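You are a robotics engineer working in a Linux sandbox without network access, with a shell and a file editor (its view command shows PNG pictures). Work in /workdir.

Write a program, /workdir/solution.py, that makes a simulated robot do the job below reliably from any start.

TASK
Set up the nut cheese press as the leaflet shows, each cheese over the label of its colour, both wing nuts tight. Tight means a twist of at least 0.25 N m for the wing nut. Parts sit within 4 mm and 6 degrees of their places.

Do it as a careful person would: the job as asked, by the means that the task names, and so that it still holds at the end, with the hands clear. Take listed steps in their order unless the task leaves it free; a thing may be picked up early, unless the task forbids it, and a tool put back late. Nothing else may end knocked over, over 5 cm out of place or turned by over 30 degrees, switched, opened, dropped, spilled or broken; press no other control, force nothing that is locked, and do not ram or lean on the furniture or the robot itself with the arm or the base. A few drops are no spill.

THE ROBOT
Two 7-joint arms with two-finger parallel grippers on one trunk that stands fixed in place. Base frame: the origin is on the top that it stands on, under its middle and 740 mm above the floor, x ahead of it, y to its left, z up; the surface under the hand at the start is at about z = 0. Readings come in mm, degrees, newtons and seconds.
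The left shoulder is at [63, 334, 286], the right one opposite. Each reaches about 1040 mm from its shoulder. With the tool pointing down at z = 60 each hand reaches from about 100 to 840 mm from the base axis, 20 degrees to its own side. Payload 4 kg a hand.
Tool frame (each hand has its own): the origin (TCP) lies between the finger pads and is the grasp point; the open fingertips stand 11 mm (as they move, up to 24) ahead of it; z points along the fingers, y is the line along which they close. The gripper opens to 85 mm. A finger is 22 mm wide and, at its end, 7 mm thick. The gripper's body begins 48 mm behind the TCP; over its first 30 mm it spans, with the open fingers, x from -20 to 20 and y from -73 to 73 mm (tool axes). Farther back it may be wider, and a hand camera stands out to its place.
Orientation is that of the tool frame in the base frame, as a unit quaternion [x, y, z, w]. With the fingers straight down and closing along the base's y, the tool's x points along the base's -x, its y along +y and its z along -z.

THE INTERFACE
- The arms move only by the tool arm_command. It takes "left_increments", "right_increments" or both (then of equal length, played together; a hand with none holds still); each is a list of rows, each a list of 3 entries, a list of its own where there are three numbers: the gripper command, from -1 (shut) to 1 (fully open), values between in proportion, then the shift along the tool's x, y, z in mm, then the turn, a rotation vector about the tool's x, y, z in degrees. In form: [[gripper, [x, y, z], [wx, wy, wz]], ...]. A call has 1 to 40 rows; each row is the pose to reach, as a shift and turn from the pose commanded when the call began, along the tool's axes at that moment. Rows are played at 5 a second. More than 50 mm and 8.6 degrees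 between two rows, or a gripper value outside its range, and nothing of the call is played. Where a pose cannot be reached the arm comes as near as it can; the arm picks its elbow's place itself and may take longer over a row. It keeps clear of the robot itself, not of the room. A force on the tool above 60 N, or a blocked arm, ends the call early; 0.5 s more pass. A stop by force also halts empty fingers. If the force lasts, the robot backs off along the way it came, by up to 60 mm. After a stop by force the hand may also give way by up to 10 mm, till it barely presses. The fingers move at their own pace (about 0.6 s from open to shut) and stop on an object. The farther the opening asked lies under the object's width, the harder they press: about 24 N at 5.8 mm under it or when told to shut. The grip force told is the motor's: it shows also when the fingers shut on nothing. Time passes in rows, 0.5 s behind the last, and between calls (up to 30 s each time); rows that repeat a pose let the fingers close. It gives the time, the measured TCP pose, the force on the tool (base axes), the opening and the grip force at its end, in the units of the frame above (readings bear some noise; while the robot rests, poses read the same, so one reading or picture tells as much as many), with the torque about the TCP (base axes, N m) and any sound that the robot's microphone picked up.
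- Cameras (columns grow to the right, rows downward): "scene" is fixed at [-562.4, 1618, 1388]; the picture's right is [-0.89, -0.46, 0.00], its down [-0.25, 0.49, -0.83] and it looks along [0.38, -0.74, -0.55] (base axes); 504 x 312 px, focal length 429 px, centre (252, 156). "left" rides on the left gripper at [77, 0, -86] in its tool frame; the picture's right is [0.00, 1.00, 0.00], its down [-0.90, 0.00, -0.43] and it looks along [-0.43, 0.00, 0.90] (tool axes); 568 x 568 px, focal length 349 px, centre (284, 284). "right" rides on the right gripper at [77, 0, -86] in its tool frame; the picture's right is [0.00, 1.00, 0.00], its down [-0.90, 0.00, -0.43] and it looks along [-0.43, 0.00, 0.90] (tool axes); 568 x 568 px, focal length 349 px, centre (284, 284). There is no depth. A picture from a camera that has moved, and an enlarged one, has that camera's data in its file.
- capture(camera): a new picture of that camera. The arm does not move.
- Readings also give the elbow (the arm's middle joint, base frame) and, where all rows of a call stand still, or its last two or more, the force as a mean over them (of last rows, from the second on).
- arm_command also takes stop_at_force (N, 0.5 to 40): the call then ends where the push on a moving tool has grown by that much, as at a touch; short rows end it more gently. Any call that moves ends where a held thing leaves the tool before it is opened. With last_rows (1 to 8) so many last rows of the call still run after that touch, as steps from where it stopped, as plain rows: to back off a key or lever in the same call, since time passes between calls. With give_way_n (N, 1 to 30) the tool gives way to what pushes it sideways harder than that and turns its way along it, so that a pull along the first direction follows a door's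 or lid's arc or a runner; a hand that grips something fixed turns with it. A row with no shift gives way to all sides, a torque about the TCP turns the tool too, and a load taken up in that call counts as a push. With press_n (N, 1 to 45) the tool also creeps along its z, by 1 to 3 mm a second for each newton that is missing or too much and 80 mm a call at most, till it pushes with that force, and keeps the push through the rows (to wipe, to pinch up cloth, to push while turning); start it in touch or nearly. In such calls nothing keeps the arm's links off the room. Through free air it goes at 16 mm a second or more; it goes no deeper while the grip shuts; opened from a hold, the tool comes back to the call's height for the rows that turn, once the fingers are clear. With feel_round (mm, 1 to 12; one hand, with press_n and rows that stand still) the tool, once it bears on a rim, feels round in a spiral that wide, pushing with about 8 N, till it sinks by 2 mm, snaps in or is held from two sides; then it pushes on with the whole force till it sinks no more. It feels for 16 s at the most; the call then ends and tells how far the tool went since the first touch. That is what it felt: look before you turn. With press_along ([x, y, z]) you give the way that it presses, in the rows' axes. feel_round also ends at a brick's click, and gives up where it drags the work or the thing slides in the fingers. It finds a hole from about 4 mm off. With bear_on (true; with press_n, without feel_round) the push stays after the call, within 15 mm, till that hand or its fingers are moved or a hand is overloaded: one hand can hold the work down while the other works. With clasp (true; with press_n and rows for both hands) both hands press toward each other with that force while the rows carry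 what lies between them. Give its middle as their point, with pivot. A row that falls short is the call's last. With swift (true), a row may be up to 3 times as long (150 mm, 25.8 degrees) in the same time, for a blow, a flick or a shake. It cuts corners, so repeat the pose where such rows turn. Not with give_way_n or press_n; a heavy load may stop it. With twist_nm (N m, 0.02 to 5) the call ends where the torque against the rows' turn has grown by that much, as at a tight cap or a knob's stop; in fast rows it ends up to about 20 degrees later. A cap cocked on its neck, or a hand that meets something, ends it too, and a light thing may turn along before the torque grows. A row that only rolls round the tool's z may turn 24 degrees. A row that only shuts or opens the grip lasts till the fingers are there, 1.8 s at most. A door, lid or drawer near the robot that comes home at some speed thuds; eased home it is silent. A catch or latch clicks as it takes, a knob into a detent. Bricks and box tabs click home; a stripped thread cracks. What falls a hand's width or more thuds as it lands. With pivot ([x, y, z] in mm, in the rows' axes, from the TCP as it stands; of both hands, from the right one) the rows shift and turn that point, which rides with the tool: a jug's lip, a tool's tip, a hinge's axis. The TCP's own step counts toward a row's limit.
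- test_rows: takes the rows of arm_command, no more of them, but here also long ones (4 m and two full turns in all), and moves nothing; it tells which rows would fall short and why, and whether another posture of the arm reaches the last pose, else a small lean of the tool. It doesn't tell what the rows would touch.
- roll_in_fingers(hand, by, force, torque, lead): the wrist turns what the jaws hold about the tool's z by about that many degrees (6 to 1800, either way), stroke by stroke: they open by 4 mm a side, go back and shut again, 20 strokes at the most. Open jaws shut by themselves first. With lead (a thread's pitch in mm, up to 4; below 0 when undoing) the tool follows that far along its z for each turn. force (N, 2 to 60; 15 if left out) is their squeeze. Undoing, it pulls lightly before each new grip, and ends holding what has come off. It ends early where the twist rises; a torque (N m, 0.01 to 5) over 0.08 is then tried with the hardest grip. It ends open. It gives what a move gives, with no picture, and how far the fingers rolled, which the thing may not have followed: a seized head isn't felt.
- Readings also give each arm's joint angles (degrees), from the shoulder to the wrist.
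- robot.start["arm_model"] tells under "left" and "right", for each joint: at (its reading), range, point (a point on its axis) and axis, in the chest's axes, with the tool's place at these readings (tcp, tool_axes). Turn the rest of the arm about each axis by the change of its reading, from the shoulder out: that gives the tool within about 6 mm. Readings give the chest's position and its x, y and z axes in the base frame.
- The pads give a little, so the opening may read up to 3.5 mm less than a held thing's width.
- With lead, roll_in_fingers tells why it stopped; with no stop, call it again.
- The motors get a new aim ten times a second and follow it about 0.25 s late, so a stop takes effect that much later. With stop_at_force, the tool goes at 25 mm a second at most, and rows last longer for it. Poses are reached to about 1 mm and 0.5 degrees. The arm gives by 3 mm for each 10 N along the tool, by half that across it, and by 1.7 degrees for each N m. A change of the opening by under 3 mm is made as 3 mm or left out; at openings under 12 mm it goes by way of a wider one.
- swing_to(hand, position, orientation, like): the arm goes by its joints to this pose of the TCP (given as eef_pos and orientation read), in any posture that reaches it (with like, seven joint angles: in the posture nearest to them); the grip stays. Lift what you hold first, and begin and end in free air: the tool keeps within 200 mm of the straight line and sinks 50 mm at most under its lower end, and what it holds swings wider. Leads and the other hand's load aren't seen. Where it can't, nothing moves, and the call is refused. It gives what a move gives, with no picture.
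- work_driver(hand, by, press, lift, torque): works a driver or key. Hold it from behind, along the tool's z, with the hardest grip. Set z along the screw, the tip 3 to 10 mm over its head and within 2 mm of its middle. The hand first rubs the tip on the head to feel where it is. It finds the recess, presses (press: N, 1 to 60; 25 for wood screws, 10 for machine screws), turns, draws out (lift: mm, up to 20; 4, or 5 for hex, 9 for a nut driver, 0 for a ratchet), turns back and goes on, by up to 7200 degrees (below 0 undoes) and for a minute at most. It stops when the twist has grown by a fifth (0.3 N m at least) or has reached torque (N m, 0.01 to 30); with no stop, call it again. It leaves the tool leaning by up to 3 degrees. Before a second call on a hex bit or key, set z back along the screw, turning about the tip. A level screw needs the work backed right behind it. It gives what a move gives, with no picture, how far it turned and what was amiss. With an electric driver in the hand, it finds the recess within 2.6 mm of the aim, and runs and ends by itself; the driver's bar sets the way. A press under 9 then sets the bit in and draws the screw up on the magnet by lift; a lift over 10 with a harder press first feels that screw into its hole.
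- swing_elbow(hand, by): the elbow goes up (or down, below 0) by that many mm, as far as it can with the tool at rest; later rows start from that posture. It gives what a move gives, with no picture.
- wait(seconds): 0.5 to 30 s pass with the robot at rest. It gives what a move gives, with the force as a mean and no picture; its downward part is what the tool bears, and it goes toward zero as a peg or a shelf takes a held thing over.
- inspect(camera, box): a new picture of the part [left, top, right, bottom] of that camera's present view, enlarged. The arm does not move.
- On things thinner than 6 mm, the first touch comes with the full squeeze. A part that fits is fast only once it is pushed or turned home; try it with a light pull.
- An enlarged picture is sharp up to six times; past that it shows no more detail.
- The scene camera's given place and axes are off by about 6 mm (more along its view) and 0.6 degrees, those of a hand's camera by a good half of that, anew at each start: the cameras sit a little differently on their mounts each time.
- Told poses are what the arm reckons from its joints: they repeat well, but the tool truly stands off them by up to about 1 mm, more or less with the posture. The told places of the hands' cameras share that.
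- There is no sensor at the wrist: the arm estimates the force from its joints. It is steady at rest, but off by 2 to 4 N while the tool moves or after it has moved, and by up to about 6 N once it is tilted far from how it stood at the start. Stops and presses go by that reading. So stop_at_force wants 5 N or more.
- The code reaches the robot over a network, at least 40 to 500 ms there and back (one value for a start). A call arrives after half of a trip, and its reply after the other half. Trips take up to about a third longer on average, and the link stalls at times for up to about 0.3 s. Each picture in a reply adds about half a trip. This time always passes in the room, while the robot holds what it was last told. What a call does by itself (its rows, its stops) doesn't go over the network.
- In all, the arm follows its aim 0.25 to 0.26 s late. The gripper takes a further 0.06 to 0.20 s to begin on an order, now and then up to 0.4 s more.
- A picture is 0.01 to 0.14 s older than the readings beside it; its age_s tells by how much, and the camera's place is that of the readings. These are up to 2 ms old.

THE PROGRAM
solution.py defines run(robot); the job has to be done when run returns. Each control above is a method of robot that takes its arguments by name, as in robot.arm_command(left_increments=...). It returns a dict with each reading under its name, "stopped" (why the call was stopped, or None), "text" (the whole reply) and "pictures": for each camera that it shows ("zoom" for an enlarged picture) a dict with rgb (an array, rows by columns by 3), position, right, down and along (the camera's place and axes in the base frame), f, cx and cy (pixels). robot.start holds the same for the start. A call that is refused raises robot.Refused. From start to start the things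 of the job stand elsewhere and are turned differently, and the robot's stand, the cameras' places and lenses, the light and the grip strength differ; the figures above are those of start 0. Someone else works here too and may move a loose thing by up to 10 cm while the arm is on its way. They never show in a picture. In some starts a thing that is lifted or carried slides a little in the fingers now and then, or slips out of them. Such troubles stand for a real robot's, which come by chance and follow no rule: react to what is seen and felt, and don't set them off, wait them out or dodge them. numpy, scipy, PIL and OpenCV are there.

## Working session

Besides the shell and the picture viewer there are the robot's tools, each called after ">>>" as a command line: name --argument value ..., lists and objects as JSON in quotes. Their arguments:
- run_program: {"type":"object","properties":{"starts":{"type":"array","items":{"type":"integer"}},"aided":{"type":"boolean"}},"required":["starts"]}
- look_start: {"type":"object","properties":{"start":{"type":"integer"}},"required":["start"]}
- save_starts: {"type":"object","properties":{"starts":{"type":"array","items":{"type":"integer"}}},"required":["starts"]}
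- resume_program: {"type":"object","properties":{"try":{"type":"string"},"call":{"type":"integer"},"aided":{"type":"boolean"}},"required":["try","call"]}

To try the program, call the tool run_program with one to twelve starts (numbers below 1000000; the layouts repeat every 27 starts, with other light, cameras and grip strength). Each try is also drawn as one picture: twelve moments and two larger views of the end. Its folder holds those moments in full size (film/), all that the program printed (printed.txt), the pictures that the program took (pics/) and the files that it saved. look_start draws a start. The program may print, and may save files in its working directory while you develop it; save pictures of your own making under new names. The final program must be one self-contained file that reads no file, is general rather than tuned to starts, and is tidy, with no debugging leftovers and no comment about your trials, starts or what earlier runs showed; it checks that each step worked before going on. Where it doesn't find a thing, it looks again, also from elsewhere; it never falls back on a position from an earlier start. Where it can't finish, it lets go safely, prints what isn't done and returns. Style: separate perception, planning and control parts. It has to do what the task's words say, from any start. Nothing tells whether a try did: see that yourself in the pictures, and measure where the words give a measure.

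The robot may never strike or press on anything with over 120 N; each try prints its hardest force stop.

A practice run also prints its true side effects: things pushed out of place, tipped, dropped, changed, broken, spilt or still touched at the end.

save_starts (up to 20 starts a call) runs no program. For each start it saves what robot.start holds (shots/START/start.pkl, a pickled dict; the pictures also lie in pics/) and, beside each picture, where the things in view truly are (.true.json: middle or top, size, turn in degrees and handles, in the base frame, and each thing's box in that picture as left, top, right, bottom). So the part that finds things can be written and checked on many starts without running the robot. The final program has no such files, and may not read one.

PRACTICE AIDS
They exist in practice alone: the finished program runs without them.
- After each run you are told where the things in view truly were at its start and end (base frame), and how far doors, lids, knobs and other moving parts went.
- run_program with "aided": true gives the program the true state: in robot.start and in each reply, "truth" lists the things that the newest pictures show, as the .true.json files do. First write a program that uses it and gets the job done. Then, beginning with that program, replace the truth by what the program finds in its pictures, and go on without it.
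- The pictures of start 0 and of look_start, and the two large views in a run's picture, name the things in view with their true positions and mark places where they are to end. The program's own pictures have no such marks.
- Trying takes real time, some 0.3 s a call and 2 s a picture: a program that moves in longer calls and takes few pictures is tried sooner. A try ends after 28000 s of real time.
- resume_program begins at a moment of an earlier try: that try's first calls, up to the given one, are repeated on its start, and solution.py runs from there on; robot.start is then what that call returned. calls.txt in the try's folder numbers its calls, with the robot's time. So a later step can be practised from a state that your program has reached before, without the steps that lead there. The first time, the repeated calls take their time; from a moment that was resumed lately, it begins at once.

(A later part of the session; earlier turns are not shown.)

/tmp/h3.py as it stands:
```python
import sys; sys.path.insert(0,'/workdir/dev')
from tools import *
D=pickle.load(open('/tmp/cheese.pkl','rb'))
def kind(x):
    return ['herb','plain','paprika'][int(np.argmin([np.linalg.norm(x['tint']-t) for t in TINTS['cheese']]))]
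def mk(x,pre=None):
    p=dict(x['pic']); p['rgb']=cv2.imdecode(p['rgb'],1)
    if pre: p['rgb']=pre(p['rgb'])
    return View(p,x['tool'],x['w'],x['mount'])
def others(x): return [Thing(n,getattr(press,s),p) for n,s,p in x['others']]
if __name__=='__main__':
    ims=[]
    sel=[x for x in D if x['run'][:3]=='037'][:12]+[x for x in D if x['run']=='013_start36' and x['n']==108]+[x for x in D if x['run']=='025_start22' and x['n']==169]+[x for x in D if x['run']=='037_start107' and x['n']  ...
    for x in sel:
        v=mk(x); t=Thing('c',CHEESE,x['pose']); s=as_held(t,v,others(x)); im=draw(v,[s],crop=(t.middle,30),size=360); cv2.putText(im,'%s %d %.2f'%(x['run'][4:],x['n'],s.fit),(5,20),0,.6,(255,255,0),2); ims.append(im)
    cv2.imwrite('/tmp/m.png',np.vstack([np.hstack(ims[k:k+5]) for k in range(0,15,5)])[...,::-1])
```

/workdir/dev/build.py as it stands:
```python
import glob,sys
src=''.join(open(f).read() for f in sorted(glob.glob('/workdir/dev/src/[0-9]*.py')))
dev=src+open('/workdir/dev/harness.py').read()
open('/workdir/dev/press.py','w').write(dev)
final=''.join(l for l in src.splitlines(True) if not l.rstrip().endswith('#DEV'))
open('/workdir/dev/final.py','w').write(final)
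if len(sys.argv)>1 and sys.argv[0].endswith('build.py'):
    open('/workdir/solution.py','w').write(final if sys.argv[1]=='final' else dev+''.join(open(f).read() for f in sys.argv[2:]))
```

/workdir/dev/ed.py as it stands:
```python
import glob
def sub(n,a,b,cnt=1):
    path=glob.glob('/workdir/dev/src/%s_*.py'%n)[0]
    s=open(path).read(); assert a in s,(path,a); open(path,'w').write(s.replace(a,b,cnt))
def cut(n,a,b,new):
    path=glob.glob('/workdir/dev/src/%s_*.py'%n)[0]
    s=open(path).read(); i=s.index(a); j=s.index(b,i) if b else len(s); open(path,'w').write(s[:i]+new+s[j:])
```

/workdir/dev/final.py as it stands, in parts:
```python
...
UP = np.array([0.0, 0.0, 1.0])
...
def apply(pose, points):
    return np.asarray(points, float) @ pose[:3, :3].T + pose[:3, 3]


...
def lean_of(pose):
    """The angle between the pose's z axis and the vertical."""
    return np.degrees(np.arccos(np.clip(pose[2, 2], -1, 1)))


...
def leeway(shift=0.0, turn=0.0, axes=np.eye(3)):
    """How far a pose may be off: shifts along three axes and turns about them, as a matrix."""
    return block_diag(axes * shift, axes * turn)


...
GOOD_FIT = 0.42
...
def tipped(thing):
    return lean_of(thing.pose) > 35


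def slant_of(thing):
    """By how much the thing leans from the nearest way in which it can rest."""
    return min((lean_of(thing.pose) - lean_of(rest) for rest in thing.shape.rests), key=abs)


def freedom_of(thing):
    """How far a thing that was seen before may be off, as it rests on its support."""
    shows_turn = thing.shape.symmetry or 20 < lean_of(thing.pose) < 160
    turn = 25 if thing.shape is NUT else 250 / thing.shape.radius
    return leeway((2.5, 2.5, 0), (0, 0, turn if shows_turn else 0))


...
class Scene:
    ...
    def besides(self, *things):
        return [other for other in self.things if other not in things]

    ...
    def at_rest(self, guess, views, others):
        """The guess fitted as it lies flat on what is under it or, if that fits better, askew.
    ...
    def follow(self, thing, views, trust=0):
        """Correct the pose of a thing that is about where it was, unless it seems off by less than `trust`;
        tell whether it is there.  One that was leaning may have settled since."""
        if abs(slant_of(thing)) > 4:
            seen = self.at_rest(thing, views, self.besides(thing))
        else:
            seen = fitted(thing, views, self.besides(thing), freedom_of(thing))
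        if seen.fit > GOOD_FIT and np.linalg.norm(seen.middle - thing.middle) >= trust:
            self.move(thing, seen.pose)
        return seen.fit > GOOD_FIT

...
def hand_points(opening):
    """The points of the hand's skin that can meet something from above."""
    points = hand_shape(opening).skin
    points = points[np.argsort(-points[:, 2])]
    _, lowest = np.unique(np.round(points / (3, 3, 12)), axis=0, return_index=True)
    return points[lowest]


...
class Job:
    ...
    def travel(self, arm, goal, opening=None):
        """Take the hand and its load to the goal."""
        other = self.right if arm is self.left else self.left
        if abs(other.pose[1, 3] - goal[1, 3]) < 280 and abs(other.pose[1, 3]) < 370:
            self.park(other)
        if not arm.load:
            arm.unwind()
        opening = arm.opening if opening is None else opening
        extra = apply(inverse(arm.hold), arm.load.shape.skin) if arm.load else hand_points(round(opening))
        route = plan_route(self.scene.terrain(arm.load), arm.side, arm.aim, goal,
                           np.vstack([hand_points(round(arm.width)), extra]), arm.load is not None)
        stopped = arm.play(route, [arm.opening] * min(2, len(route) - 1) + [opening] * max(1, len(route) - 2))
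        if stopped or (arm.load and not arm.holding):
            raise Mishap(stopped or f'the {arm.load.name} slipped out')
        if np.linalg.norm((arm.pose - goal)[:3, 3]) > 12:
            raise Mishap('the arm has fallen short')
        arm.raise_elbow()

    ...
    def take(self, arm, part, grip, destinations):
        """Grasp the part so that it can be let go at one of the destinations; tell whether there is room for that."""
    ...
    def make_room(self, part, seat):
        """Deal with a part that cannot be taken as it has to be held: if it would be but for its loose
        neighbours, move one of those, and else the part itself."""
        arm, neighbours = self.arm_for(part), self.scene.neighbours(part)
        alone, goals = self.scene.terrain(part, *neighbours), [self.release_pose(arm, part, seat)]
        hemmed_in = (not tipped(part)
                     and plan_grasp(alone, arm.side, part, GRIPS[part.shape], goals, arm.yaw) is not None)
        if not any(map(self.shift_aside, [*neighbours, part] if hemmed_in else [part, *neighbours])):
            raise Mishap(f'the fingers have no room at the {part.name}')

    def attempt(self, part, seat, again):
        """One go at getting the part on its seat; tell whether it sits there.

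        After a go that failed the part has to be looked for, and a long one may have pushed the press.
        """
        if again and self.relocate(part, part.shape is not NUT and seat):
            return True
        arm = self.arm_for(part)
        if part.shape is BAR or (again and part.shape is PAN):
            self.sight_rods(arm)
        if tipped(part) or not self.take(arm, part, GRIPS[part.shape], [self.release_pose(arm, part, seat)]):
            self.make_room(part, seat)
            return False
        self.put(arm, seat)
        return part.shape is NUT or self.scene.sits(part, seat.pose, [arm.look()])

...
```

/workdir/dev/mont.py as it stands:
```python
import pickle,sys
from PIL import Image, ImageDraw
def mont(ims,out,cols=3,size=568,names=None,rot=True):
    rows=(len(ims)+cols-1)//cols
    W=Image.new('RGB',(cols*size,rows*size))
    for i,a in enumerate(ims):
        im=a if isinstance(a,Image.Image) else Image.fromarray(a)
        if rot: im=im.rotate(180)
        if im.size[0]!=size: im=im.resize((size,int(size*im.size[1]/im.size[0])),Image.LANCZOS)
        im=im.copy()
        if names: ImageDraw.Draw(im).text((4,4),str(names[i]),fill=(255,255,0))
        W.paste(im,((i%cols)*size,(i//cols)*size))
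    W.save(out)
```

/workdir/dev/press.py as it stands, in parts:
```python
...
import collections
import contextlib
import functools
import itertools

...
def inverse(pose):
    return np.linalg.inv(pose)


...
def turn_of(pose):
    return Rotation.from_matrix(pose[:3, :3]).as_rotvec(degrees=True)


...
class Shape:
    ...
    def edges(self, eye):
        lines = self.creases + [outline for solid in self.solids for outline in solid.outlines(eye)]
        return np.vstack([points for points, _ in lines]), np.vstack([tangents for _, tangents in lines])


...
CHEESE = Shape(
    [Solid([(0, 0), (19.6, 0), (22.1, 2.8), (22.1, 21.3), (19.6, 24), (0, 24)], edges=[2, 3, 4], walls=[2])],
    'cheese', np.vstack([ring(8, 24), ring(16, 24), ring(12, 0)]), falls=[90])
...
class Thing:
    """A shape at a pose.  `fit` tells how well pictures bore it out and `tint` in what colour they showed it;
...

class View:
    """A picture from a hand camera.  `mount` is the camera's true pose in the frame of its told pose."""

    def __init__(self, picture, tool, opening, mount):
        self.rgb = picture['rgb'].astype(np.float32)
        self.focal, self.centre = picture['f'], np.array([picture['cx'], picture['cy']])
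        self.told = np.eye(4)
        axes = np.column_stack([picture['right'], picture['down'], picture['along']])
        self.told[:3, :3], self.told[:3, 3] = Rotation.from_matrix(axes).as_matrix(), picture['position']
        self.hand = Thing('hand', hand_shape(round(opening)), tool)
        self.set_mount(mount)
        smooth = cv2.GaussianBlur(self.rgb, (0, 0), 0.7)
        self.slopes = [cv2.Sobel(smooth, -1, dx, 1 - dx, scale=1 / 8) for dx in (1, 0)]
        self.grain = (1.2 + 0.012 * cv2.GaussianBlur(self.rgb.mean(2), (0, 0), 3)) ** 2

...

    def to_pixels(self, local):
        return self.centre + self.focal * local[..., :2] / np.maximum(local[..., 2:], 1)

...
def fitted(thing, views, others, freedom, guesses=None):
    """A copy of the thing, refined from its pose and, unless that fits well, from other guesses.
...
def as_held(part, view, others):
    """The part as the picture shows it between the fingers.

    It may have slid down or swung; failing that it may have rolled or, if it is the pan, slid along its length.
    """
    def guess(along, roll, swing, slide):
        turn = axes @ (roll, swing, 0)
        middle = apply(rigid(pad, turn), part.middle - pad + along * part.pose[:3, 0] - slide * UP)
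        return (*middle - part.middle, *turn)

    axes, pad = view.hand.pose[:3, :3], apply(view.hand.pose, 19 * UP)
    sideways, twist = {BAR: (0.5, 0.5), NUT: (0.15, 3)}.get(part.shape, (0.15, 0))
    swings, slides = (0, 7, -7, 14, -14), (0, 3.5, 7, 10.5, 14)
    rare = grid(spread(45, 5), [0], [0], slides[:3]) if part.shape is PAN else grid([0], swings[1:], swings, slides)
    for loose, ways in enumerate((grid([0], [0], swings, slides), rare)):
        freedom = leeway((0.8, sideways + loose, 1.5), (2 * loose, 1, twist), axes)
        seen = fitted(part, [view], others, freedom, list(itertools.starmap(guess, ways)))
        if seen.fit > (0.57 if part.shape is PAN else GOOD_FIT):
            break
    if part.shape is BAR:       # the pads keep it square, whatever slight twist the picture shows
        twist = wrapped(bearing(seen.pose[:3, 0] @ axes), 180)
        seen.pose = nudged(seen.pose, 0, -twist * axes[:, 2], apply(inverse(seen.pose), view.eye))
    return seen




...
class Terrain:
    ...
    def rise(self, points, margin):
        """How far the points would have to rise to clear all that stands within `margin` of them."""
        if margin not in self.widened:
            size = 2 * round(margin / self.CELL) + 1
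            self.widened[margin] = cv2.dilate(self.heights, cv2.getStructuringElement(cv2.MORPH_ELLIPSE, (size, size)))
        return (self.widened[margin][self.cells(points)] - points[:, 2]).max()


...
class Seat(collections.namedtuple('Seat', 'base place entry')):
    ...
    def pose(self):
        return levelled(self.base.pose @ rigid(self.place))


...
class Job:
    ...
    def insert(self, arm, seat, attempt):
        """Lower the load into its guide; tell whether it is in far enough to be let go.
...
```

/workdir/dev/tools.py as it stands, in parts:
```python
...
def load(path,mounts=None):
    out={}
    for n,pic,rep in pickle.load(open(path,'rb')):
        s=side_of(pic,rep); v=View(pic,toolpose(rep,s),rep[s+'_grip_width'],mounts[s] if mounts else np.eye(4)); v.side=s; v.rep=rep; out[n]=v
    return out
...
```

```bash
cd /workdir; cp -r dev/src dev/src_037; cat > /tmp/e1.py <<'EOF'
import sys; sys.path.insert(0,'/workdir/dev')
from ed import *
sub(1,"import contextlib\n","import contextlib\nimport copy\n")
sub(3,'''class View:
''','''def slopes_of(rgb):
    smooth = cv2.GaussianBlur(rgb, (0, 0), 0.7)
    return [cv2.Sobel(smooth, -1, dx, 1 - dx, scale=1 / 8) for dx in (1, 0)]


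def disc(size):
    return cv2.getStructuringElement(cv2.MORPH_ELLIPSE, (size, size))


class View:
''')
sub(3,'''        smooth = cv2.GaussianBlur(self.rgb, (0, 0), 0.7)
        self.slopes = [cv2.Sobel(smooth, -1, dx, 1 - dx, scale=1 / 8) for dx in (1, 0)]
''','''        self.slopes = slopes_of(self.rgb)
''')
sub(3,'''    def to_pixels(self, local):
''','''    def despeckled(self):
        """A copy in which small dark specks, such as herbs in a cheese, make no edges."""
        view = copy.copy(self)
        view.slopes = slopes_of(cv2.morphologyEx(self.rgb, cv2.MORPH_CLOSE, disc(9)))
        return view

    def to_pixels(self, local):
''')
sub(3,'''        seen = fitted(part, [view], others, freedom, list(itertools.starmap(guess, ways)))
''','''        guesses = list(itertools.starmap(guess, ways))
        if part.shape is CHEESE:
            seen = fitted(fitted(part, [view.despeckled()], others, freedom, guesses), [view], others, freedom / 3, [])
        else:
            seen = fitted(part, [view], others, freedom, guesses)
''')
sub(4,'''            size = 2 * round(margin / self.CELL) + 1
            self.widened[margin] = cv2.dilate(self.heights, cv2.getStructuringElement(cv2.MORPH_ELLIPSE, (size, size)))
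''','''            self.widened[margin] = cv2.dilate(self.heights, disc(2 * round(margin / self.CELL) + 1))
''')
EOF
python /tmp/e1.py; python dev/build.py dev; head -30 dev/tools.py
cat > /tmp/h8.py <<'EOF'
import sys; sys.path.insert(0,'/tmp')
from h3 import *
from multiprocessing import Pool
import time
def work(x):
    v=mk(x); part=Thing('c',CHEESE,x['pose']); oth=[o for o in others(x) if np.linalg.norm(o.middle-part.middle)<150]
    axes=v.hand.pose[:3,:3]; out=[]
    for old in (1,0):
        if old: v.despeckled=lambda: v
        else: del v.despeckled
        t=time.process_time(); s=as_held(part,v,oth); t=time.process_time()-t
        e=axes.T@(s.middle-x['truth']['centre']) if x['truth'] else np.full(3,np.nan)
        out.append((s.fit,*(axes.T@turn_of(s.pose@inverse(part.pose)))[:2],*(axes.T@(s.middle-part.middle)),*e,t))
    return out
if __name__=='__main__':
    cv2.setNumThreads(1); np.set_printoptions(precision=2,suppress=True,linewidth=200)
    sel=[x for x in D if kind(x)=='herb']+[x for x in D if kind(x)!='herb'][::2]
    with Pool(2) as p: R=np.array(p.map(work,sel))
    pickle.dump((sel,R),open('/tmp/h8.pkl','wb'))
    for x,r in zip(sel,R):
        if np.abs(r[:,1:3]).max()>2.5 or np.abs(r[0,3:6]-r[1,3:6]).max()>1 or r[:,0].min()<.45: print(x['run'],x['n'],kind(x),x['truth'] and x['truth']['tilt'],r[0,:9],r[1,:9])
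    for g in (True,False):
        m=np.array([(kind(x)=='herb')==g for x in sel]); print(g,m.sum(),'fit',R[m,:,0].mean(0),'err',np.nanmean(R[m,:,6:9],0),np.nanstd(R[m,:,6:9],0),'t',R[m,:,9].mean(0))
EOF
time python /tmp/h8.py
```

```text
import glob, pickle, sys, numpy as np, cv2, os
from scipy.spatial.transform import Rotation as Rot
sys.path.insert(0,'/workdir/dev')
import build
from press import *
import press
from mont import mont
np.set_printoptions(precision=2,suppress=True,linewidth=200)
def toolpose(rep,side):
    T=np.eye(4); T[:3,:3]=Rot.from_quat(rep[side+'_orientation']).as_matrix(); T[:3,3]=rep[side+'_eef_pos']; return T
def side_of(pic,rep): return min(('left','right'),key=lambda s:np.linalg.norm(np.array(rep[s+'_eef_pos'])-pic['position']))
def load(path,mounts=None):
    out={}
    for n,pic,rep in pickle.load(open(path,'rb')):
        s=side_of(pic,rep); v=View(pic,toolpose(rep,s),rep[s+'_grip_width'],mounts[s] if mounts else np.eye(4)); v.side=s; v.rep=rep; out[n]=v
    return out
def draw(view,things,others=(),scale=2,crop=None,hand=False,size=None):
    im=view.rgb.astype(np.uint8); o=np.zeros(2)
    if crop is not None:
        u=view.project(np.asarray(crop[0],float)); h=int(crop[1]/view.pixel_size(crop[0])*view.focal/view.focal); o=np.round(u-h); 
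        im=cv2.getRectSubPix(im,(2*h,2*h),tuple((o+h-.5).tolist())); scale=(size or 600)/(2*h)
    im=cv2.resize(im,None,fx=scale,fy=scale,interpolation=cv2.INTER_CUBIC)
    for t in things:
        P,_=visible_edges(t,view,[x for x in list(things)+list(others) if x is not t])
        for u in (view.project(apply(t.pose,P))-o)*scale-.5: cv2.circle(im,tuple(np.round(u*16).astype(int).tolist()),16,(0,255,0) if t.shape.colour!='cheese' else (255,0,255),-1,cv2.LINE_AA,4)
    if hand:
        for s in view.hand.shape.solids:
            L=apply(view.to_camera,apply(view.hand.pose,s.skin(4))); L=L[L[:,2]>20]
            if len(L)>2: cv2.polylines(im,[cv2.convexHull(((view.to_pixels(L)-o)*scale).astype(np.int32))],True,(255,255,0),1)
    return im
013_start34 128 herb 0 [ 0.45  0.    0.57 -0.66  0.01  1.91 -0.83  0.42  0.91] [ 0.47 -0.    1.16 -1.25  0.09  3.18 -1.42  0.49  2.18]
013_start36 106 herb 0 [ 0.51  0.   -8.86 -1.36  0.16  2.21 -0.14  0.33  3.07] [ 0.48 -0.    0.66 -0.65  0.14  0.34  0.58  0.31  1.2 ]
013_start36 108 herb 9 [ 0.57 -0.    8.22 -1.15  0.08  0.36 -1.71  0.22  2.99] [ 0.57  0.    8.41 -0.88  0.06  0.08 -1.44  0.21  2.7 ]
013_start36 205 herb 12 [  0.53 -13.27   1.65  -1.16   1.18   2.78  -1.36   0.75   1.84] [  0.51 -12.72   1.84  -0.85   1.08   2.37  -1.05   0.65   1.44]
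024_start51 105 herb 0 [  0.54  -0.   -12.23  -1.42   0.08   3.7   -2.11   0.25   4.07] [ 0.51  0.    0.5  -0.79  0.08  1.66 -1.48  0.25  2.03]
025_start22 169 herb 1 [ 0.48  0.    5.7  -2.44  0.05  0.96 -4.37  0.62  4.78] [ 0.57 -0.    2.39 -3.29  0.12  2.1  -5.22  0.68  5.91]
037_start103 112 herb None [ 0.44 -0.    0.85 -0.97  0.17  1.87   nan   nan   nan] [ 0.44 -0.    0.52 -0.97  0.18  1.7    nan   nan   nan]
037_start107 106 herb None [ 0.55 -0.   -8.91 -2.16  0.07  4.25   nan   nan   nan] [ 0.53 -0.    0.26 -1.02  0.04  1.91   nan   nan   nan]
037_start107 108 herb None [ 0.55 -0.   -0.29 -0.85  0.2   0.96   nan   nan   nan] [ 0.54  0.    8.3  -0.98  0.1  -0.07   nan   nan   nan]
037_start107 125 herb None [  0.41  -4.97 -14.77  -0.52   0.56   4.64    nan    nan    nan] [  0.42  17.3  -14.73  -3.05  -1.77   5.88    nan    nan    nan]
037_start107 214 herb None [ 0.45 -5.74 10.99  4.76  1.52  7.87   nan   nan   nan] [ 0.43 -4.21  1.09  2.87  0.43 12.09   nan   nan   nan]
037_start107 216 herb None [ 0.33  5.58 -6.65 -0.14  1.21  0.64   nan   nan   nan] [ 0.28  7.55 14.09  8.37  1.36 11.35   nan   nan   nan]
037_start107 255 herb None [  0.4  -16.5  -14.42  -1.34   2.26   4.62    nan    nan    nan] [ 0.35  5.68 -6.6  -0.44  0.21  4.2    nan   nan   nan]
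037_start107 270 herb None [  0.58  -0.   -13.42  -5.71   0.19   4.65    nan    nan    nan] [  0.56  -0.   -13.62  -6.15   0.18   5.12    nan    nan    nan]
037_start107 273 herb None [ 0.51 -0.    8.08  3.29  0.02 -0.34   nan   nan   nan] [ 0.46  0.   13.42  3.52  0.04 -0.51   nan   nan   nan]
011_start9 126 plain 0 [ 0.46 -0.    1.   -0.03 -0.47  1.31  0.74  0.07  1.24] [ 0.45 -0.    0.9  -0.01 -0.41  1.27  0.76  0.14  1.2 ]
013_start33 127 paprika 0 [ 0.56  0.    0.29 -1.37  0.69  0.45  0.57  0.97 -0.17] [ 0.47  0.    0.41 -0.47  0.44 -0.6   1.47  0.71 -1.22]
025_start55 136 paprika 0 [ 0.47  0.    0.31  0.74 -0.62  0.14 -0.08 -0.14  0.31] [ 0.42  0.    0.32  0.93 -0.46 -0.09  0.11  0.02  0.07]
True 74 fit [0.52 0.52] err [[-0.82  0.06  1.51]
 [-0.75  0.04  1.4 ]] [[0.91 0.44 0.85]
 [0.95 0.44 0.82]] t [1.44 1.31]
False 64 fit [0.61 0.59] err [[-0.2  -0.07  0.9 ]
 [-0.1  -0.05  0.78]] [[0.76 0.53 0.6 ]
 [0.79 0.49 0.67]] t [1.09 0.99]
real	3m4.557s
user	5m41.857s
sys	0m0.345s
```

```bash
cd /workdir; time python /tmp/h7.py 2>&1 | cut -c1-220
```

```text
020_start40 32 spring true 90 | was 0.48/0.00 L109 [ 0.2 -0.3  0.4] | old 0.42/0.42 L 90 [-0.4 -0.6 -0. ] | stay 0.42/0.36 L109 [-0.7 -1.1  0.6]
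024_start54 170 bar true 25 | was 0.76/0.00 L 24 [0.8 1.3 0.6] | old 0.85/0.70 L 25 [0.8 0.8 0.5] | stay 0.85/0.70 L 24 [0.8 0.8 0.6]
025_start2 58 drain p true 29 | was 0.85/0.00 L 29 [-0.2 -0.5  0.3] | old 0.76/0.66 L 28 [-0.1 -0.3 -0.2] | stay 0.75/0.66 L 29 [-0.1 -0.3  0.2]
025_start2 103 mould true 22 | was 0.82/0.00 L 21 [ 0.  -0.1  0.2] | old 0.86/0.86 L 22 [-0.1  0.2  0.2] | stay 0.85/0.85 L 22 [-0.1  0.2  0.2]
025_start25 188 bar true 5 | was 0.90/0.00 L  5 [-1.   0.3 -0.3] | old 0.96/0.73 L  5 [-1.3  0.3 -0.6] | stay 0.96/0.73 L  5 [-1.2  0.3 -0.4]
025_start38 172 bar true 11 | was 0.87/0.00 L 11 [-1.5  0.2 -0.3] | old 0.91/0.78 L  9 [-0.3  0.3  1.2] | stay 0.90/0.78 L 10 [-0.4  0.4  0. ]
025_start38 187 bar true 13 | was 0.87/0.00 L 12 [-0.9  0.8 -0.7] | old 0.89/0.77 L 11 [-0.   0.6  1.2] | stay 0.88/0.76 L 11 [-0.2  0.7 -0.3]
025_start5 37 drip pa true 9 | was 0.73/0.00 L  8 [-0.4  0.8 -2.6] | old 0.80/0.80 L  9 [-0.6  0.6 -0.1] | stay 0.78/0.78 L  9 [-0.7  0.8 -1.6]
033_start8 7 drip pa true 18 | was 0.72/0.00 L 18 [ 0.1  0.4 -0.7] | old 0.73/0.70 L 18 [ 0.2  0.6 -1.2] | stay 0.73/0.70 L 19 [ 0.2  0.6 -0.8]
035_start25 23 spring true None | was 0.74/0.00 L  5 [0. 0. 0.] | old 0.08/0.08 L  0 [-2.2  1.1 40.6] | stay 0.71/0.51 L  5 [ 0.3 -0.1 -0.1]
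037_start100 169 bar true None | was 0.86/0.00 L  5 [0. 0. 0.] | old 0.90/0.79 L  6 [-0.4  0.5  0.2] | stay 0.90/0.69 L  5 [-0.1  0.5  0. ]
037_start107 118 cheese true None | was 0.55/0.00 L 15 [0. 0. 0.] | old 0.54/0.51 L  0 [-1.6 -6.3  8.6] | stay 0.45/0.39 L 15 [-0.1 -1.2  0.7]
037_start107 139 cheese true None | was 0.39/0.00 L 20 [0. 0. 0.] | old 0.49/0.46 L  0 [-5.2 -5.6  8.5] | stay 0.55/0.44 L 18 [-1.  -0.2 -0.1]
037_start107 155 cheese true None | was 0.39/0.00 L 26 [0. 0. 0.] | old 0.50/0.47 L  0 [1.2 5.4 8.2] | stay 0.48/0.45 L 27 [0.1 0.7 0.4]
037_start107 190 cheese true None | was 0.39/0.00 L 26 [0. 0. 0.] | old 0.49/0.46 L  0 [0.7 4.5 8.5] | stay 0.48/0.45 L 26 [0.1 0.8 0.5]
037_start107 207 cheese true None | was 0.39/0.00 L 19 [0. 0. 0.] | old 0.60/0.56 L 20 [2.3 3.7 0.7] | stay 0.50/0.47 L 18 [ 0.3  1.  -0.2]
037_start107 231 cheese true None | was 0.32/0.00 L 20 [0. 0. 0.] | old 0.70/0.60 L 16 [-0.9  2.2  2.4] | stay 0.68/0.58 L 20 [-0.8  0.5  0.4]
037_start107 233 cheese true None | was 0.32/0.00 L 16 [0. 0. 0.] | old 0.50/0.47 L  0 [2.3 4.2 8.5] | stay 0.70/0.60 L 15 [ 0.5  0.1 -0.1]
037_start107 248 cheese true None | was 0.32/0.00 L 20 [0. 0. 0.] | old 0.44/0.42 L  0 [ 1.7  7.6 11.4] | stay 0.70/0.59 L 20 [-0.1  0.3  0.4]
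037_start107 265 cheese true None | was 0.40/0.00 L 16 [0. 0. 0.] | old 0.69/0.60 L 18 [0.4 0.2 1.8] | stay 0.69/0.58 L 18 [-0.1 -0.4  0.5]
037_start108 173 bar true None | was 0.77/0.00 L 24 [0. 0. 0.] | old 0.84/0.69 L 24 [ 0.3 -0.4  0.4] | stay 0.84/0.70 L 24 [ 0.2 -0.4  0.1]
037_start111 140 cheese true None | was 0.78/0.00 L 17 [0. 0. 0.] | old 0.74/0.71 L 17 [ 0.6 -0.3 -0.3] | stay 0.74/0.70 L 17 [ 0.6 -0.3 -0.1]
real	0m32.791s
user	0m34.219s
sys	0m0.559s
```

```bash
cd /workdir; cat > /tmp/e2.py <<'EOF'
import sys; sys.path.insert(0,'/workdir/dev')
from ed import *
sub(4,'''        if abs(slant_of(thing)) > 4:
            seen = self.at_rest(thing, views, self.besides(thing))
        else:
            seen = fitted(thing, views, self.besides(thing), freedom_of(thing))
''','''        others = self.besides(thing)
        if abs(slant_of(thing)) > 4:
            seen = fitted(thing, views, others, leeway((1.5, 1.5, 0.7), 3), [])
            if seen.fit <= GOOD_FIT:
                seen = self.at_rest(thing, views, others)
        else:
            seen = fitted(thing, views, others, freedom_of(thing))
''')
sub(7,'''        """Take the hand and its load to the goal."""
''','''        """Take the hand and its load to the goal, with room for the load to slide down in the fingers."""
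''')
sub(7,'''        extra = apply(inverse(arm.hold), arm.load.shape.skin) if arm.load else hand_points(round(opening))
''','''        extra = apply(inverse(arm.hold), arm.load.shape.skin) + 7 * UP if arm.load else hand_points(round(opening))
''')
sub(4,'''def slant_of(thing):
''','''def unhandy(thing):
    """Whether the thing has to be stood up before it can be put in; a cheese must go into its mould straight."""
    return tipped(thing) or (thing.shape is CHEESE and lean_of(thing.pose) > 8)


def slant_of(thing):
''')
sub(7,'''        hemmed_in = (not tipped(part)
''','''        hemmed_in = (not unhandy(part)
''')
sub(7,'''        if tipped(part) or not self.take(''','''        if unhandy(part) or not self.take(''')
EOF
python /tmp/e2.py; python dev/build.py dev; awk 'length>120' dev/final.py; python -m py_compile dev/final.py; time python /tmp/t11.py 3 2>&1 | tail -20; grep -n "#11[0-9]\|#10[0-9]" runs/037_start107/log.txt | head -5; sed -n 105,120p runs/037_start107/calls.txt | cut -c1-160
```

```text
#0    r t=681.7 n=1 [344.5  94.9 166.3 146.2   0.    0. ] e [-0. -0.  0.] [-0. -0. -0.] w 17.60 10 F [0 0 0] Tz 0 sw -0 q7 60 
#0    r t=684.4 n=11 [344.5  94.9 166.3 131.2   0.    0. ] e [-0. -0.  0.] [ 0. -0. -0.] w 17.60 10 F [0 0 0] Tz 0 sw -0 q7 60 twist_nm
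#0    r t=685.7 n=4 [344.5  94.9 221.3 131.2  -0.    0. ] e [-0. -0.  0.] [-0.  0. -0.] w 52.00 10 F [0 0 0] Tz 0 sw -0 q7 60 
#0 grasp wing nut 0.14 [ 344.76 -137.11  167.57  124.11    0.      0.  ]
#0    r t=687.6 n=7 [ 344.8 -137.1  227.6  124.1   -0.     0. ] e [-0. -0.  0.] [-0.  0. -0.] w 34.00 10 F [0 0 0] Tz 0 sw -0 q7 60 
#0    r t=688.3 n=1 [ 344.8 -137.1  193.6  124.1    0.    -0. ] e [-0. -0.  0.] [-0. -0. -0.] w 34.00 10 F [0 0 0] Tz 0 sw -0 q7 60 
#0    r t=690.0 n=6 [ 344.8 -137.1  167.6  124.1    0.    -0. ] e [-0. -0.  0.] [-0. -0. -0.] w 34.00 10 F [0 0 0] Tz 0 sw -0 q7 60 stop_at_force
#0    r t=690.7 n=1 [ 344.8 -137.1  167.6  124.1    0.    -0. ] e [-0. -0.  0.] [-0. -0. -0.] w 17.60 10 F [0 0 0] Tz 0 sw -0 q7 60 
#0    r t=694.0 n=14 [ 344.8 -137.1  167.6  304.1    0.    -0. ] e [-0. -0.  0.] [ 0. -0. -0.] w 52.00 10 F [0 0 0] Tz 0 sw -0 q7 60 
#0    r t=694.7 n=1 [ 344.8 -137.1  167.6  304.1    0.    -0. ] e [-0. -0.  0.] [ 0. -0. -0.] w 17.60 10 F [0 0 0] Tz 0 sw -0 q7 60 
#0 nut [ 344.76 -137.11  140.45] -55.89 [0. 0. 0.]
#0    r t=700.2 n=25 [ 344.8 -137.1  166.9  124.1    0.    -0. ] e [-0. -0.  0.] [-0. -0. -0.] w 17.60 10 F [0 0 0] Tz 0 sw -0 q7 60 twist_nm
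#0    r t=703.5 n=14 [ 344.8 -137.1  166.9  304.1    0.    -0. ] e [-0. -0.  0.] [ 0. -0. -0.] w 52.00 10 F [0 0 0] Tz 0 sw -0 q7 60 
#0    r t=704.2 n=1 [ 344.8 -137.1  166.9  304.1    0.    -0. ] e [-0. -0.  0.] [ 0. -0. -0.] w 17.60 10 F [0 0 0] Tz 0 sw -0 q7 60 
#0 nut [ 344.76 -137.11  139.83] 124.11 [ 0.    0.   -0.62]
#0    r t=709.7 n=25 [ 344.8 -137.1  166.3  124.1    0.    -0. ] e [-0. -0.  0.] [-0. -0. -0.] w 17.60 10 F [0 0 0] Tz 0 sw -0 q7 60 twist_nm
#0    r t=710.6 n=2 [ 344.8 -137.1  166.3  124.1    0.    -0. ] e [-0. -0.  0.] [-0. -0. -0.] w 52.00 10 F [0 0 0] Tz 0 sw -0 q7 60 
#0    r t=711.3 n=1 [ 344.8 -137.1  166.3  124.1    0.    -0. ] e [-0. -0.  0.] [-0. -0. -0.] w 17.60 10 F [0 0 0] Tz 0 sw -0 q7 60 
#0    r t=714.0 n=11 [ 344.8 -137.1  166.3  109.1    0.    -0. ] e [-0. -0.  0.] [-0. -0. -0.] w 17.60 10 F [0 0 0] Tz 0 sw -0 q7 60 twist_nm
#0    r t=715.3 n=4 [ 344.8 -137.1  221.3  109.1    0.    -0. ] e [-0. -0.  0.] [-0. -0. -0.] w 52.00 10 F [0 0 0] Tz 0 sw -0 q7 60 
209:#100    r t=203.3 n=1 [ 269.8 -235.8   62.1  210.3   -6.2   10.6] e [-0.24  0.09 -0.07] [-0.1  0.2  0.2] w 58.40 0.00 F [ 1.6  0.6 -0.2] Tz 0.04 sw -12 q7 -16 
210:#101    r t=205.2 n=6 [ 269.4 -236.2   35.4  210.3   -6.2   10.5] e [-0.22 -0.4  -0.5 ] [-0.1  0.1  0.2] w 58.00 0.10 F [ 2.6 -0.9  0.8] Tz 0.10 sw -11 q7 -19 stop_at_force
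211:#102    r t=206.4 n=1 [ 269.2 -236.3   35.9  210.3   -6.2   10.5] e [-0.42 -0.5  -0.  ] [-0.1  0.1  0.2] w 41.60 4.60 F [ 2.1 -1.4  1.7] Tz -0.02 sw -11 q7 -19 
212:#103    l t=209.9 n=12 [419.5 380.2 229.2 125.5   0.1   0.2] e [-0.5  0.2 -0.8] [ 0.1  0.2 -0. ] w 60.80 0.00 F [ 1.1 -1.   1.3] Tz -0.19 sw -6 q7 70 
213:#104    r t=214.7 n=14 [379.6 -74.3 128.5 231.1  -9.6   7.8] e [-0.72 -0.48  0.3 ] [-0.1  0.2  0.1] w 41.60 4.40 F [ 1.3 -0.5 -0.4] Tz -0.09 sw -19 q7 -7 
105 215.8 s swing_elbow
106 216.0 s capture
107 219.3 s arm_command
108 219.4 s capture
109 222.0 s arm_command
110 223.5 s arm_command
111 225.3 s arm_command
112 225.5 s capture
113 227.8 s arm_command
114 227.9 s capture
115 232.7 s arm_command
116 232.9 s capture
117 265.4 s arm_command
118 265.5 s capture
119 269.6 s arm_command
120 269.7 s capture
real	1m7.615s
user	1m21.030s
sys	0m1.096s
```

```bash
cd /workdir; python dev/mkres.py 037_start107:116 && python dev/build.py dev dev/res.py
```

```text
(no output)
```

>>> resume_program --try "037_start107" --call 115

```text
start 107: the program ran to its end; ended at 550 s after 61 calls; force stops 0; side effects: none; picture: runs/038_start107/film.png
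truly, at the start (base frame, mm): press slab middle [371.0, -12.0, 78.0], turned -84.0 degrees; drip pan middle [436.0, 298.0, 13.0], turned -86.0 degrees; drain plate middle [341.0, 377.0, 11.0], turned -86.0 degrees; cheese mould middle [254.0, 371.0, 28.0], turned -86.0 degrees; paprika nut cheese middle [264.0, -323.0, 16.0], turned -90.0 degrees; press plunger middle [342.0, -238.0, 24.0], turned -90.0 degrees; drain plate middle [346.0, 292.0, 11.0], turned -86.0 degrees; cheese mould middle [260.0, 286.0, 28.0], turned -86.0 degrees; plain nut cheese middle [264.0, -408.0, 16.0], turned -90.0 degrees; press plunger middle [342.0, -323.0, 24.0], turned -90.0 degrees; drain plate middle [352.0, 207.0, 11.0], turned -86.0 degrees; cheese mould middle [265.0, 201.0, 28.0], turned -86.0 degrees; herb nut cheese middle [264.0, -238.0, 16.0], turned -90.0 degrees; press plunger middle [342.0, -408.0, 24.0], turned -90.0 degrees; press bar middle [474.0, -323.0, 24.0], turned -90.0 degrees; press spring middle [433.0, -234.0, 19.0], turned 16.0 degrees
truly, at the end (base frame, mm): press slab middle [371.0, -12.0, 78.0], turned -84.0 degrees; drip pan middle [370.0, -12.0, 28.0], turned -84.0 degrees; drain plate middle [364.0, 53.0, 30.0], turned -80.0 degrees; cheese mould middle [365.0, 52.0, 55.0], turned -126.0 degrees; paprika nut cheese middle [264.0, -323.0, 16.0], turned -90.0 degrees; press plunger middle [342.0, -238.0, 24.0], turned -90.0 degrees; drain plate middle [371.0, -12.0, 30.0], turned -95.0 degrees; cheese mould middle [371.0, -11.0, 55.0], turned -51.0 degrees; plain nut cheese middle [264.0, -408.0, 16.0], turned -90.0 degrees; press plunger middle [342.0, -323.0, 24.0], turned -90.0 degrees; drain plate middle [376.0, -78.0, 30.0], turned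 -96.0 degrees; cheese mould middle [375.0, -79.0, 55.0], turned -68.0 degrees; herb nut cheese middle [375.0, -79.0, 49.0], turned -112.0 degrees; press plunger middle [342.0, -408.0, 24.0], turned -90.0 degrees; press bar middle [474.0, -323.0, 24.0], turned -90.0 degrees; press spring middle [433.0, -234.0, 19.0], turned 16.0 degrees
Trying again: the fingers missed the cheese
Not done, as RESUME OVER (parts not in place: bar, plunger, plunger, plunger, cheese, cheese, spring, spring, wing nut, wing nut; wing nuts not tight: 2)
```

```bash
cd /workdir; grep -v "peak\| find \|fallen" runs/038_start107/log.txt | cut -c1-190
```

```text
#0 mount [0.63 4.94 2.77] [ 0.08  0.2  -0.2 ]
#0 mount [ 3.05  0.32 -2.25] [-0.26  0.24 -0.55]
#1    r t=234.6 n=1 [390.9 -99.7 176.1 120.    0.1  -0.2] e [-0.22 -0.5   0.01] [ 0.1 -0.2 -0. ] w 85.20 0.00 F [2.9 0.9 0.7] Tz 0.12 sw -0 q7 -94 
#3    r t=239.6 n=20 [390.6 -56.2 176.1 240.   -0.1  -0.3] e [-0.52 -0.3   0.01] [-0.1 -0.3  0. ] w 85.20 0.10 F [1.4 0.6 0.9] Tz 0.09 sw -14 q7 7 
#4 sought cheese 0.45 [378.18 -80.2   82.17] 16.90 
#4 ===== cheese
#4 grasp cheese 7.10 [381.37 -81.24 106.72 290.93   1.38   7.01]
#5    r t=272.3 n=9 [380.3 -81.4 166.6 291.1   1.1   6.9] e [-1.07 -0.16 -0.12] [-0.2 -0.1  0.1] w 58.00 0.00 F [ 4.4  0.1 -0.4] Tz 0.11 sw -24 q7 57 
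#6 elbow -12.51
#7 follow cheese 0.47 [375.38 -74.67  70.87] [-0.49  2.92  0.18]  -8.64
#8    r t=275.4 n=1 [380.6 -80.5 132.4 290.    1.2   7. ] e [-0.69 -0.17 -0.31] [-0.2 -0.   0.1] w 58.00 0.00 F [0.7 1.3 0.8] Tz 0.23 sw -13 q7 67 
#9    r t=277.2 n=6 [380.5 -80.2 107.1 290.1   1.3   6.8] e [-0.81 -0.07  0.1 ] [-0.2 -0.2  0.2] w 58.00 0.00 F [1.4 0.7 1.2] Tz -0.05 sw -13 q7 66 stop_at_force
#10    r t=278.3 n=1 [380.5 -80.2 107.1 290.1   1.3   6.8] e [-0.81 -0.07  0.1 ] [-0.2 -0.2  0.2] w 40.00 0.10 F [1.2 0.7 1.2] Tz -0.05 sw -13 q7 66 
#10 MISHAP the fingers missed the cheese
#11    r t=279.7 n=3 [380.3 -80.3 137.3 290.1   1.3   6.8] e [-1.01 -0.17  0.3 ] [-0.2 -0.2  0.2] w 50.00 0.00 F [2.  0.7 1.5] Tz -0.06 sw -13 q7 67 
#12    r t=281.6 n=5 [364.1 -56.4 177.2 299.9  -0.2  -0. ] e [-0.98 -0.13 -0.2 ] [-0.2 -0.  -0.1] w 85.20 0.10 F [ 3.6  0.7 -0.6] Tz -0.11 sw -12 q7 66 
#14    r t=286.1 n=17 [401.6 -78.4 186.2 180.    0.1  -0.1] e [-0.98 -0.48 -0.33] [ 0.1 -0.1  0. ] w 85.20 0.00 F [1.2 1.1 1. ] Tz 0.11 sw 1 q7 -34 
#15 sought cheese 0.67 [375.06 -79.36  80.18] 23.95 
#16    r t=317.1 n=1 [399.7 -79.2 186.3 180.2   0.1  -0.2] e [-0.36  0.16 -0.23] [ 0.1 -0.2  0.2] w 85.20 0.10 F [1.5 1.2 0.4] Tz -0.07 sw 1 q7 -34 
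#18    r t=321.6 n=17 [361.7 -57.6 176.  299.9  -0.2  -0.3] e [-0.86  0.11 -0.73] [-0.2 -0.3 -0.1] w 85.20 0.00 F [ 1.3 -1.1 -0.6] Tz 0.22 sw -12 q7 66 
#19 check cheese 0.27 [-1.61 -2.23  2.45] 0.41 
#20    r t=353.0 n=3 [361.4 -57.8 277.  299.9  -0.1  -0.4] e [-1.16 -0.09  0.27] [-0.1 -0.4 -0.1] w 85.20 0.00 F [1.5 2.  0. ] Tz 0.03 sw -10 q7 70 
#22    r t=357.2 n=16 [399.9 -79.3 276.6 180.1   0.1   0.1] e [-0.16  0.06 -0.13] [0.1 0.1 0.1] w 85.20 0.00 F [ 0.9  0.8 -1.7] Tz -0.08 sw -3 q7 -37 
#23 check cheese 0.33 [-1.13 -0.04 -1.8 ] 0.94 
#24    r t=390.5 n=12 [ 475.4 -440.   200.6  180.2    0.1    0.1] e [0.4 0.  0.6] [0.1 0.1 0.2] w 85.20 0.10 F [ 2.8  0.4 -1.2] Tz 0.08 sw 4 q7 21 
#26    r t=394.7 n=16 [ 437.2 -461.8  200.4   60.1   -0.1   -0.2] e [-0.3  -0.15  0.4 ] [-0.1 -0.2  0.1] w 85.20 0.00 F [ 1.4  0.3 -1.2] Tz 0.07 sw 16 q7 -83 
#28    r t=426.8 n=6 [ 437.  -240.9  199.8   60.3   -0.3   -0. ] e [-0.5   0.75 -0.2 ] [-0.3 -0.   0.3] w 85.20 0.20 F [ 1.  -1.1 -0.4] Tz -0.06 sw 13 q7 -118 
#30    r t=431.0 n=16 [ 474.5 -219.6  200.4  180.2   -0.3   -0.1] e [-0.5  0.4  0.4] [-0.3 -0.1  0.2] w 85.20 0.10 F [ 3.2 -1.1  1.1] Tz 0.12 sw 3 q7 -11 
#32    r t=463.5 n=8 [454.2   1.2 250.2 180.   -0.3  -0.1] e [-0.8  1.2  0.2] [-0.3 -0.1  0. ] w 85.20 0.00 F [ 2.8 -0.5  0.5] Tz 0.02 sw 3 q7 -37 
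#34    r t=467.7 n=16 [416.3  21.7 249.9 300.   -0.1  -0.1] e [-1.2   0.05 -0.1 ] [-0.1 -0.1 -0. ] w 85.20 0.20 F [ 0.9 -0.8 -0.4] Tz -0.06 sw -14 q7 66 
#35 check cheese 0.22 [ 0.63  4.42 -1.13] 0.27 
#35 sought cheese 0.67 [374.66 -79.56  79.24] 24.28 
#35 grasp cheese inf False
#35 grasp cheese 12.25 [376.63 -71.84 104.81 236.12  -3.67  -4.71]
#36    r t=501.0 n=12 [375.9 -71.9 164.1 236.3  -4.   -4.9] e [-0.73 -0.06 -0.71] [-0.4 -0.2  0.1] w 52.00 0.10 F [ 2.9 -0.5  0.7] Tz 0.04 sw -4 q7 3 
#37 follow cheese 0.62 [378.75 -76.14  68.59] [0.47 0.07 0.29]  -5.38
#38    r t=502.3 n=1 [377.4 -71.3 131.2 235.7  -3.9  -4.8] e [-0.27  0.24 -0.59] [-0.2 -0.1 -0.1] w 52.00 0.10 F [ 2.8 -0.2 -0.1] Tz 0.15 sw -4 q7 2 
#39    r t=504.2 n=6 [376.8 -71.9 105.  235.6  -3.9  -4.8] e [-0.42 -0.05 -0.66] [-0.2 -0.1 -0.2] w 52.00 0.00 F [ 2.3 -0.3  0.5] Tz 0.23 sw -4 q7 1 stop_at_force
#40    r t=505.3 n=1 [376.9 -71.7 105.9 235.6  -3.9  -4.8] e [-0.32  0.15  0.24] [-0.2 -0.1 -0.2] w 41.60 4.40 F [ 2.4 -0.5  0.5] Tz 0.02 sw -4 q7 1 
#41 held cheese 0.51 [-0.35  0.05  1.07] [ 0.07 -0.04  0.  ] 
#42    r t=510.9 n=11 [251.  -62.7  50.4 255.  -23.4   6.1] e [ 0.24 -0.24 -0.77] [-0.1 -0.2  0.3] w 41.60 5.30 F [ 0.7  0.4 -1.2] Tz 0.06 sw -9 q7 2 
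#43    r t=512.6 n=5 [250.5 -62.6  32.5 254.8 -23.4   6.1] e [-0.26 -0.14  1.33] [-0.1 -0.2  0.2] w 41.60 4.80 F [ 0.6 -1.2  2.8] Tz 0.13 sw -9 q7 1 stop_at_force
#44    r t=514.6 n=4 [250.1 -62.5  86.3 254.8 -23.2   6.1] e [-0.66 -0.04  0.13] [ 0.1 -0.3  0.2] w 52.40 0.00 F [ 2.7 -0.3 -2.7] Tz -0.52 sw -9 q7 3 
#45    r t=517.2 n=8 [257.3 -58.3 152.9 239.9  -0.1  -0.3] e [-1.08  0.23 -0.54] [-0.1 -0.3 -0.1] w 85.20 0.00 F [ 2.5  0.2 -1.2] Tz 0.26 sw -5 q7 0 
#47    r t=521.4 n=16 [220.3 -80.2 152.8 360.2  -0.1  -0.5] e [-0.58 -0.02 -0.64] [-0.1 -0.5  0.2] w 85.20 0.10 F [ 2.9 -0.2  1. ] Tz 0.17 sw -14 q7 103 
#48 check cheese 0.09 [ 1.54 -1.79  3.44] 0.09 
#48 sought cheese 0.69 [246.32 -78.81  12.  ] 0.00 
#48 grasp cheese 1.09 [246.32 -78.81  30.04 360.     0.    -0.  ]
#49    r t=531.3 n=4 [245.5 -78.3  89.6 360.1  -0.1  -0.1] e [-0.82  0.51 -0.44] [-0.1 -0.1  0.1] w 58.40 0.10 F [ 3.2 -0.7  0.7] Tz 0.07 sw -16 q7 98 
#50 follow cheese 0.67 [246.48 -78.98   0.  ] [ 0.16 -0.18  0.  ]  0.00
#51    r t=532.7 n=1 [246.8 -79.4  55.6 360.1  -0.2  -0.1] e [-0.5   0.09 -0.88] [-0.2 -0.1  0.2] w 58.40 0.00 F [ 2.6 -0.5 -0.4] Tz 0.28 sw -16 q7 92 
#52    r t=534.6 n=6 [246.4 -79.8  30.5 360.1  -0.1  -0.2] e [-0.58 -0.72 -0.42] [-0.1 -0.2  0.2] w 58.40 0.00 F [2.3 0.7 1.6] Tz 0.27 sw -14 q7 88 stop_at_force
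#53    r t=535.6 n=1 [246.3 -79.7  30.9 360.1  -0.1  -0.2] e [-0.68 -0.62 -0.02] [-0.1 -0.2  0.2] w 41.60 3.20 F [2.2 0.8 2.3] Tz 0.31 sw -14 q7 88 
#54    r t=539.6 n=12 [377.4 -77.5 126.9 305.7  -0.2  -0.3] e [-0.15  0.18 -0.3 ] [ 0.1 -0.3  0.3] w 41.60 3.50 F [ 2.3  0.8 -0.3] Tz 0.19 sw -11 q7 73 
#55 held cheese 0.55 [-0.52 -0.08  0.89] [-0.    0.41 -0.  ] 
#55 follow slab 0.82 [371.1  -12.08   0.  ] [-0.42  0.56  0.  ]  95.48
#55 follow mould 0.81 [375.43 -79.29  31.3 ] [-1.93 -2.01  0.  ]  95.48
#56    r t=542.2 n=1 [374.7 -78.5 115.8 305.7  -0.2  -0.4] e [-1.02 -0.12 -0.58] [ 0.  -0.4  0.3] w 41.60 3.40 F [1.8 0.  0.2] Tz 0.02 sw -12 q7 72 
#56 entry [  0.81   0.33 -46.72] -30.15
#57    r t=543.4 n=3 [375.9 -78.5 103.3 305.7  -0.2  -0.4] e [-0.63 -0.45 -0.73] [ 0.  -0.4  0.3] w 41.60 3.60 F [ 2.1 -1.6 -0.5] Tz 0.07 sw -12 q7 72 stop_at_force
#57 seat cheese [-0.39  0.33  0.14] [ 2.1 -1.6 -0.5]
#58    r t=545.1 n=4 [375.8 -77.6 158.8 305.7  -0.2  -0. ] e [-0.73  0.45 -0.23] [ 0.1 -0.   0.3] w 50.40 0.20 F [3.1 1.  1.7] Tz -0.01 sw -12 q7 75 
#59 check cheese 0.76 [-0.8  -1.32 -0.61] 0.47 
#60    l t=546.6 n=1 [419.4 379.5 229.3 125.5   0.1   0.2] e [-0.6 -0.5 -0.7] [ 0.1  0.2 -0. ] w 60.80 0.20 F [ 1.  -0.7  1.2] Tz -0.17 sw -6 q7 70 
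#61    r t=549.6 n=11 [ 419.7 -380.4  230.2  300.     0.    -0.2] e [-0.3 -0.4  0.2] [ 0.  -0.2 -0. ] w 50.40 0.10 F [2.1 0.4 1. ] Tz -0.16 sw -5 q7 125 
#61 real 978 s
```

```bash
cd /workdir; python dev/build.py dev
```

```text
(no output)
```

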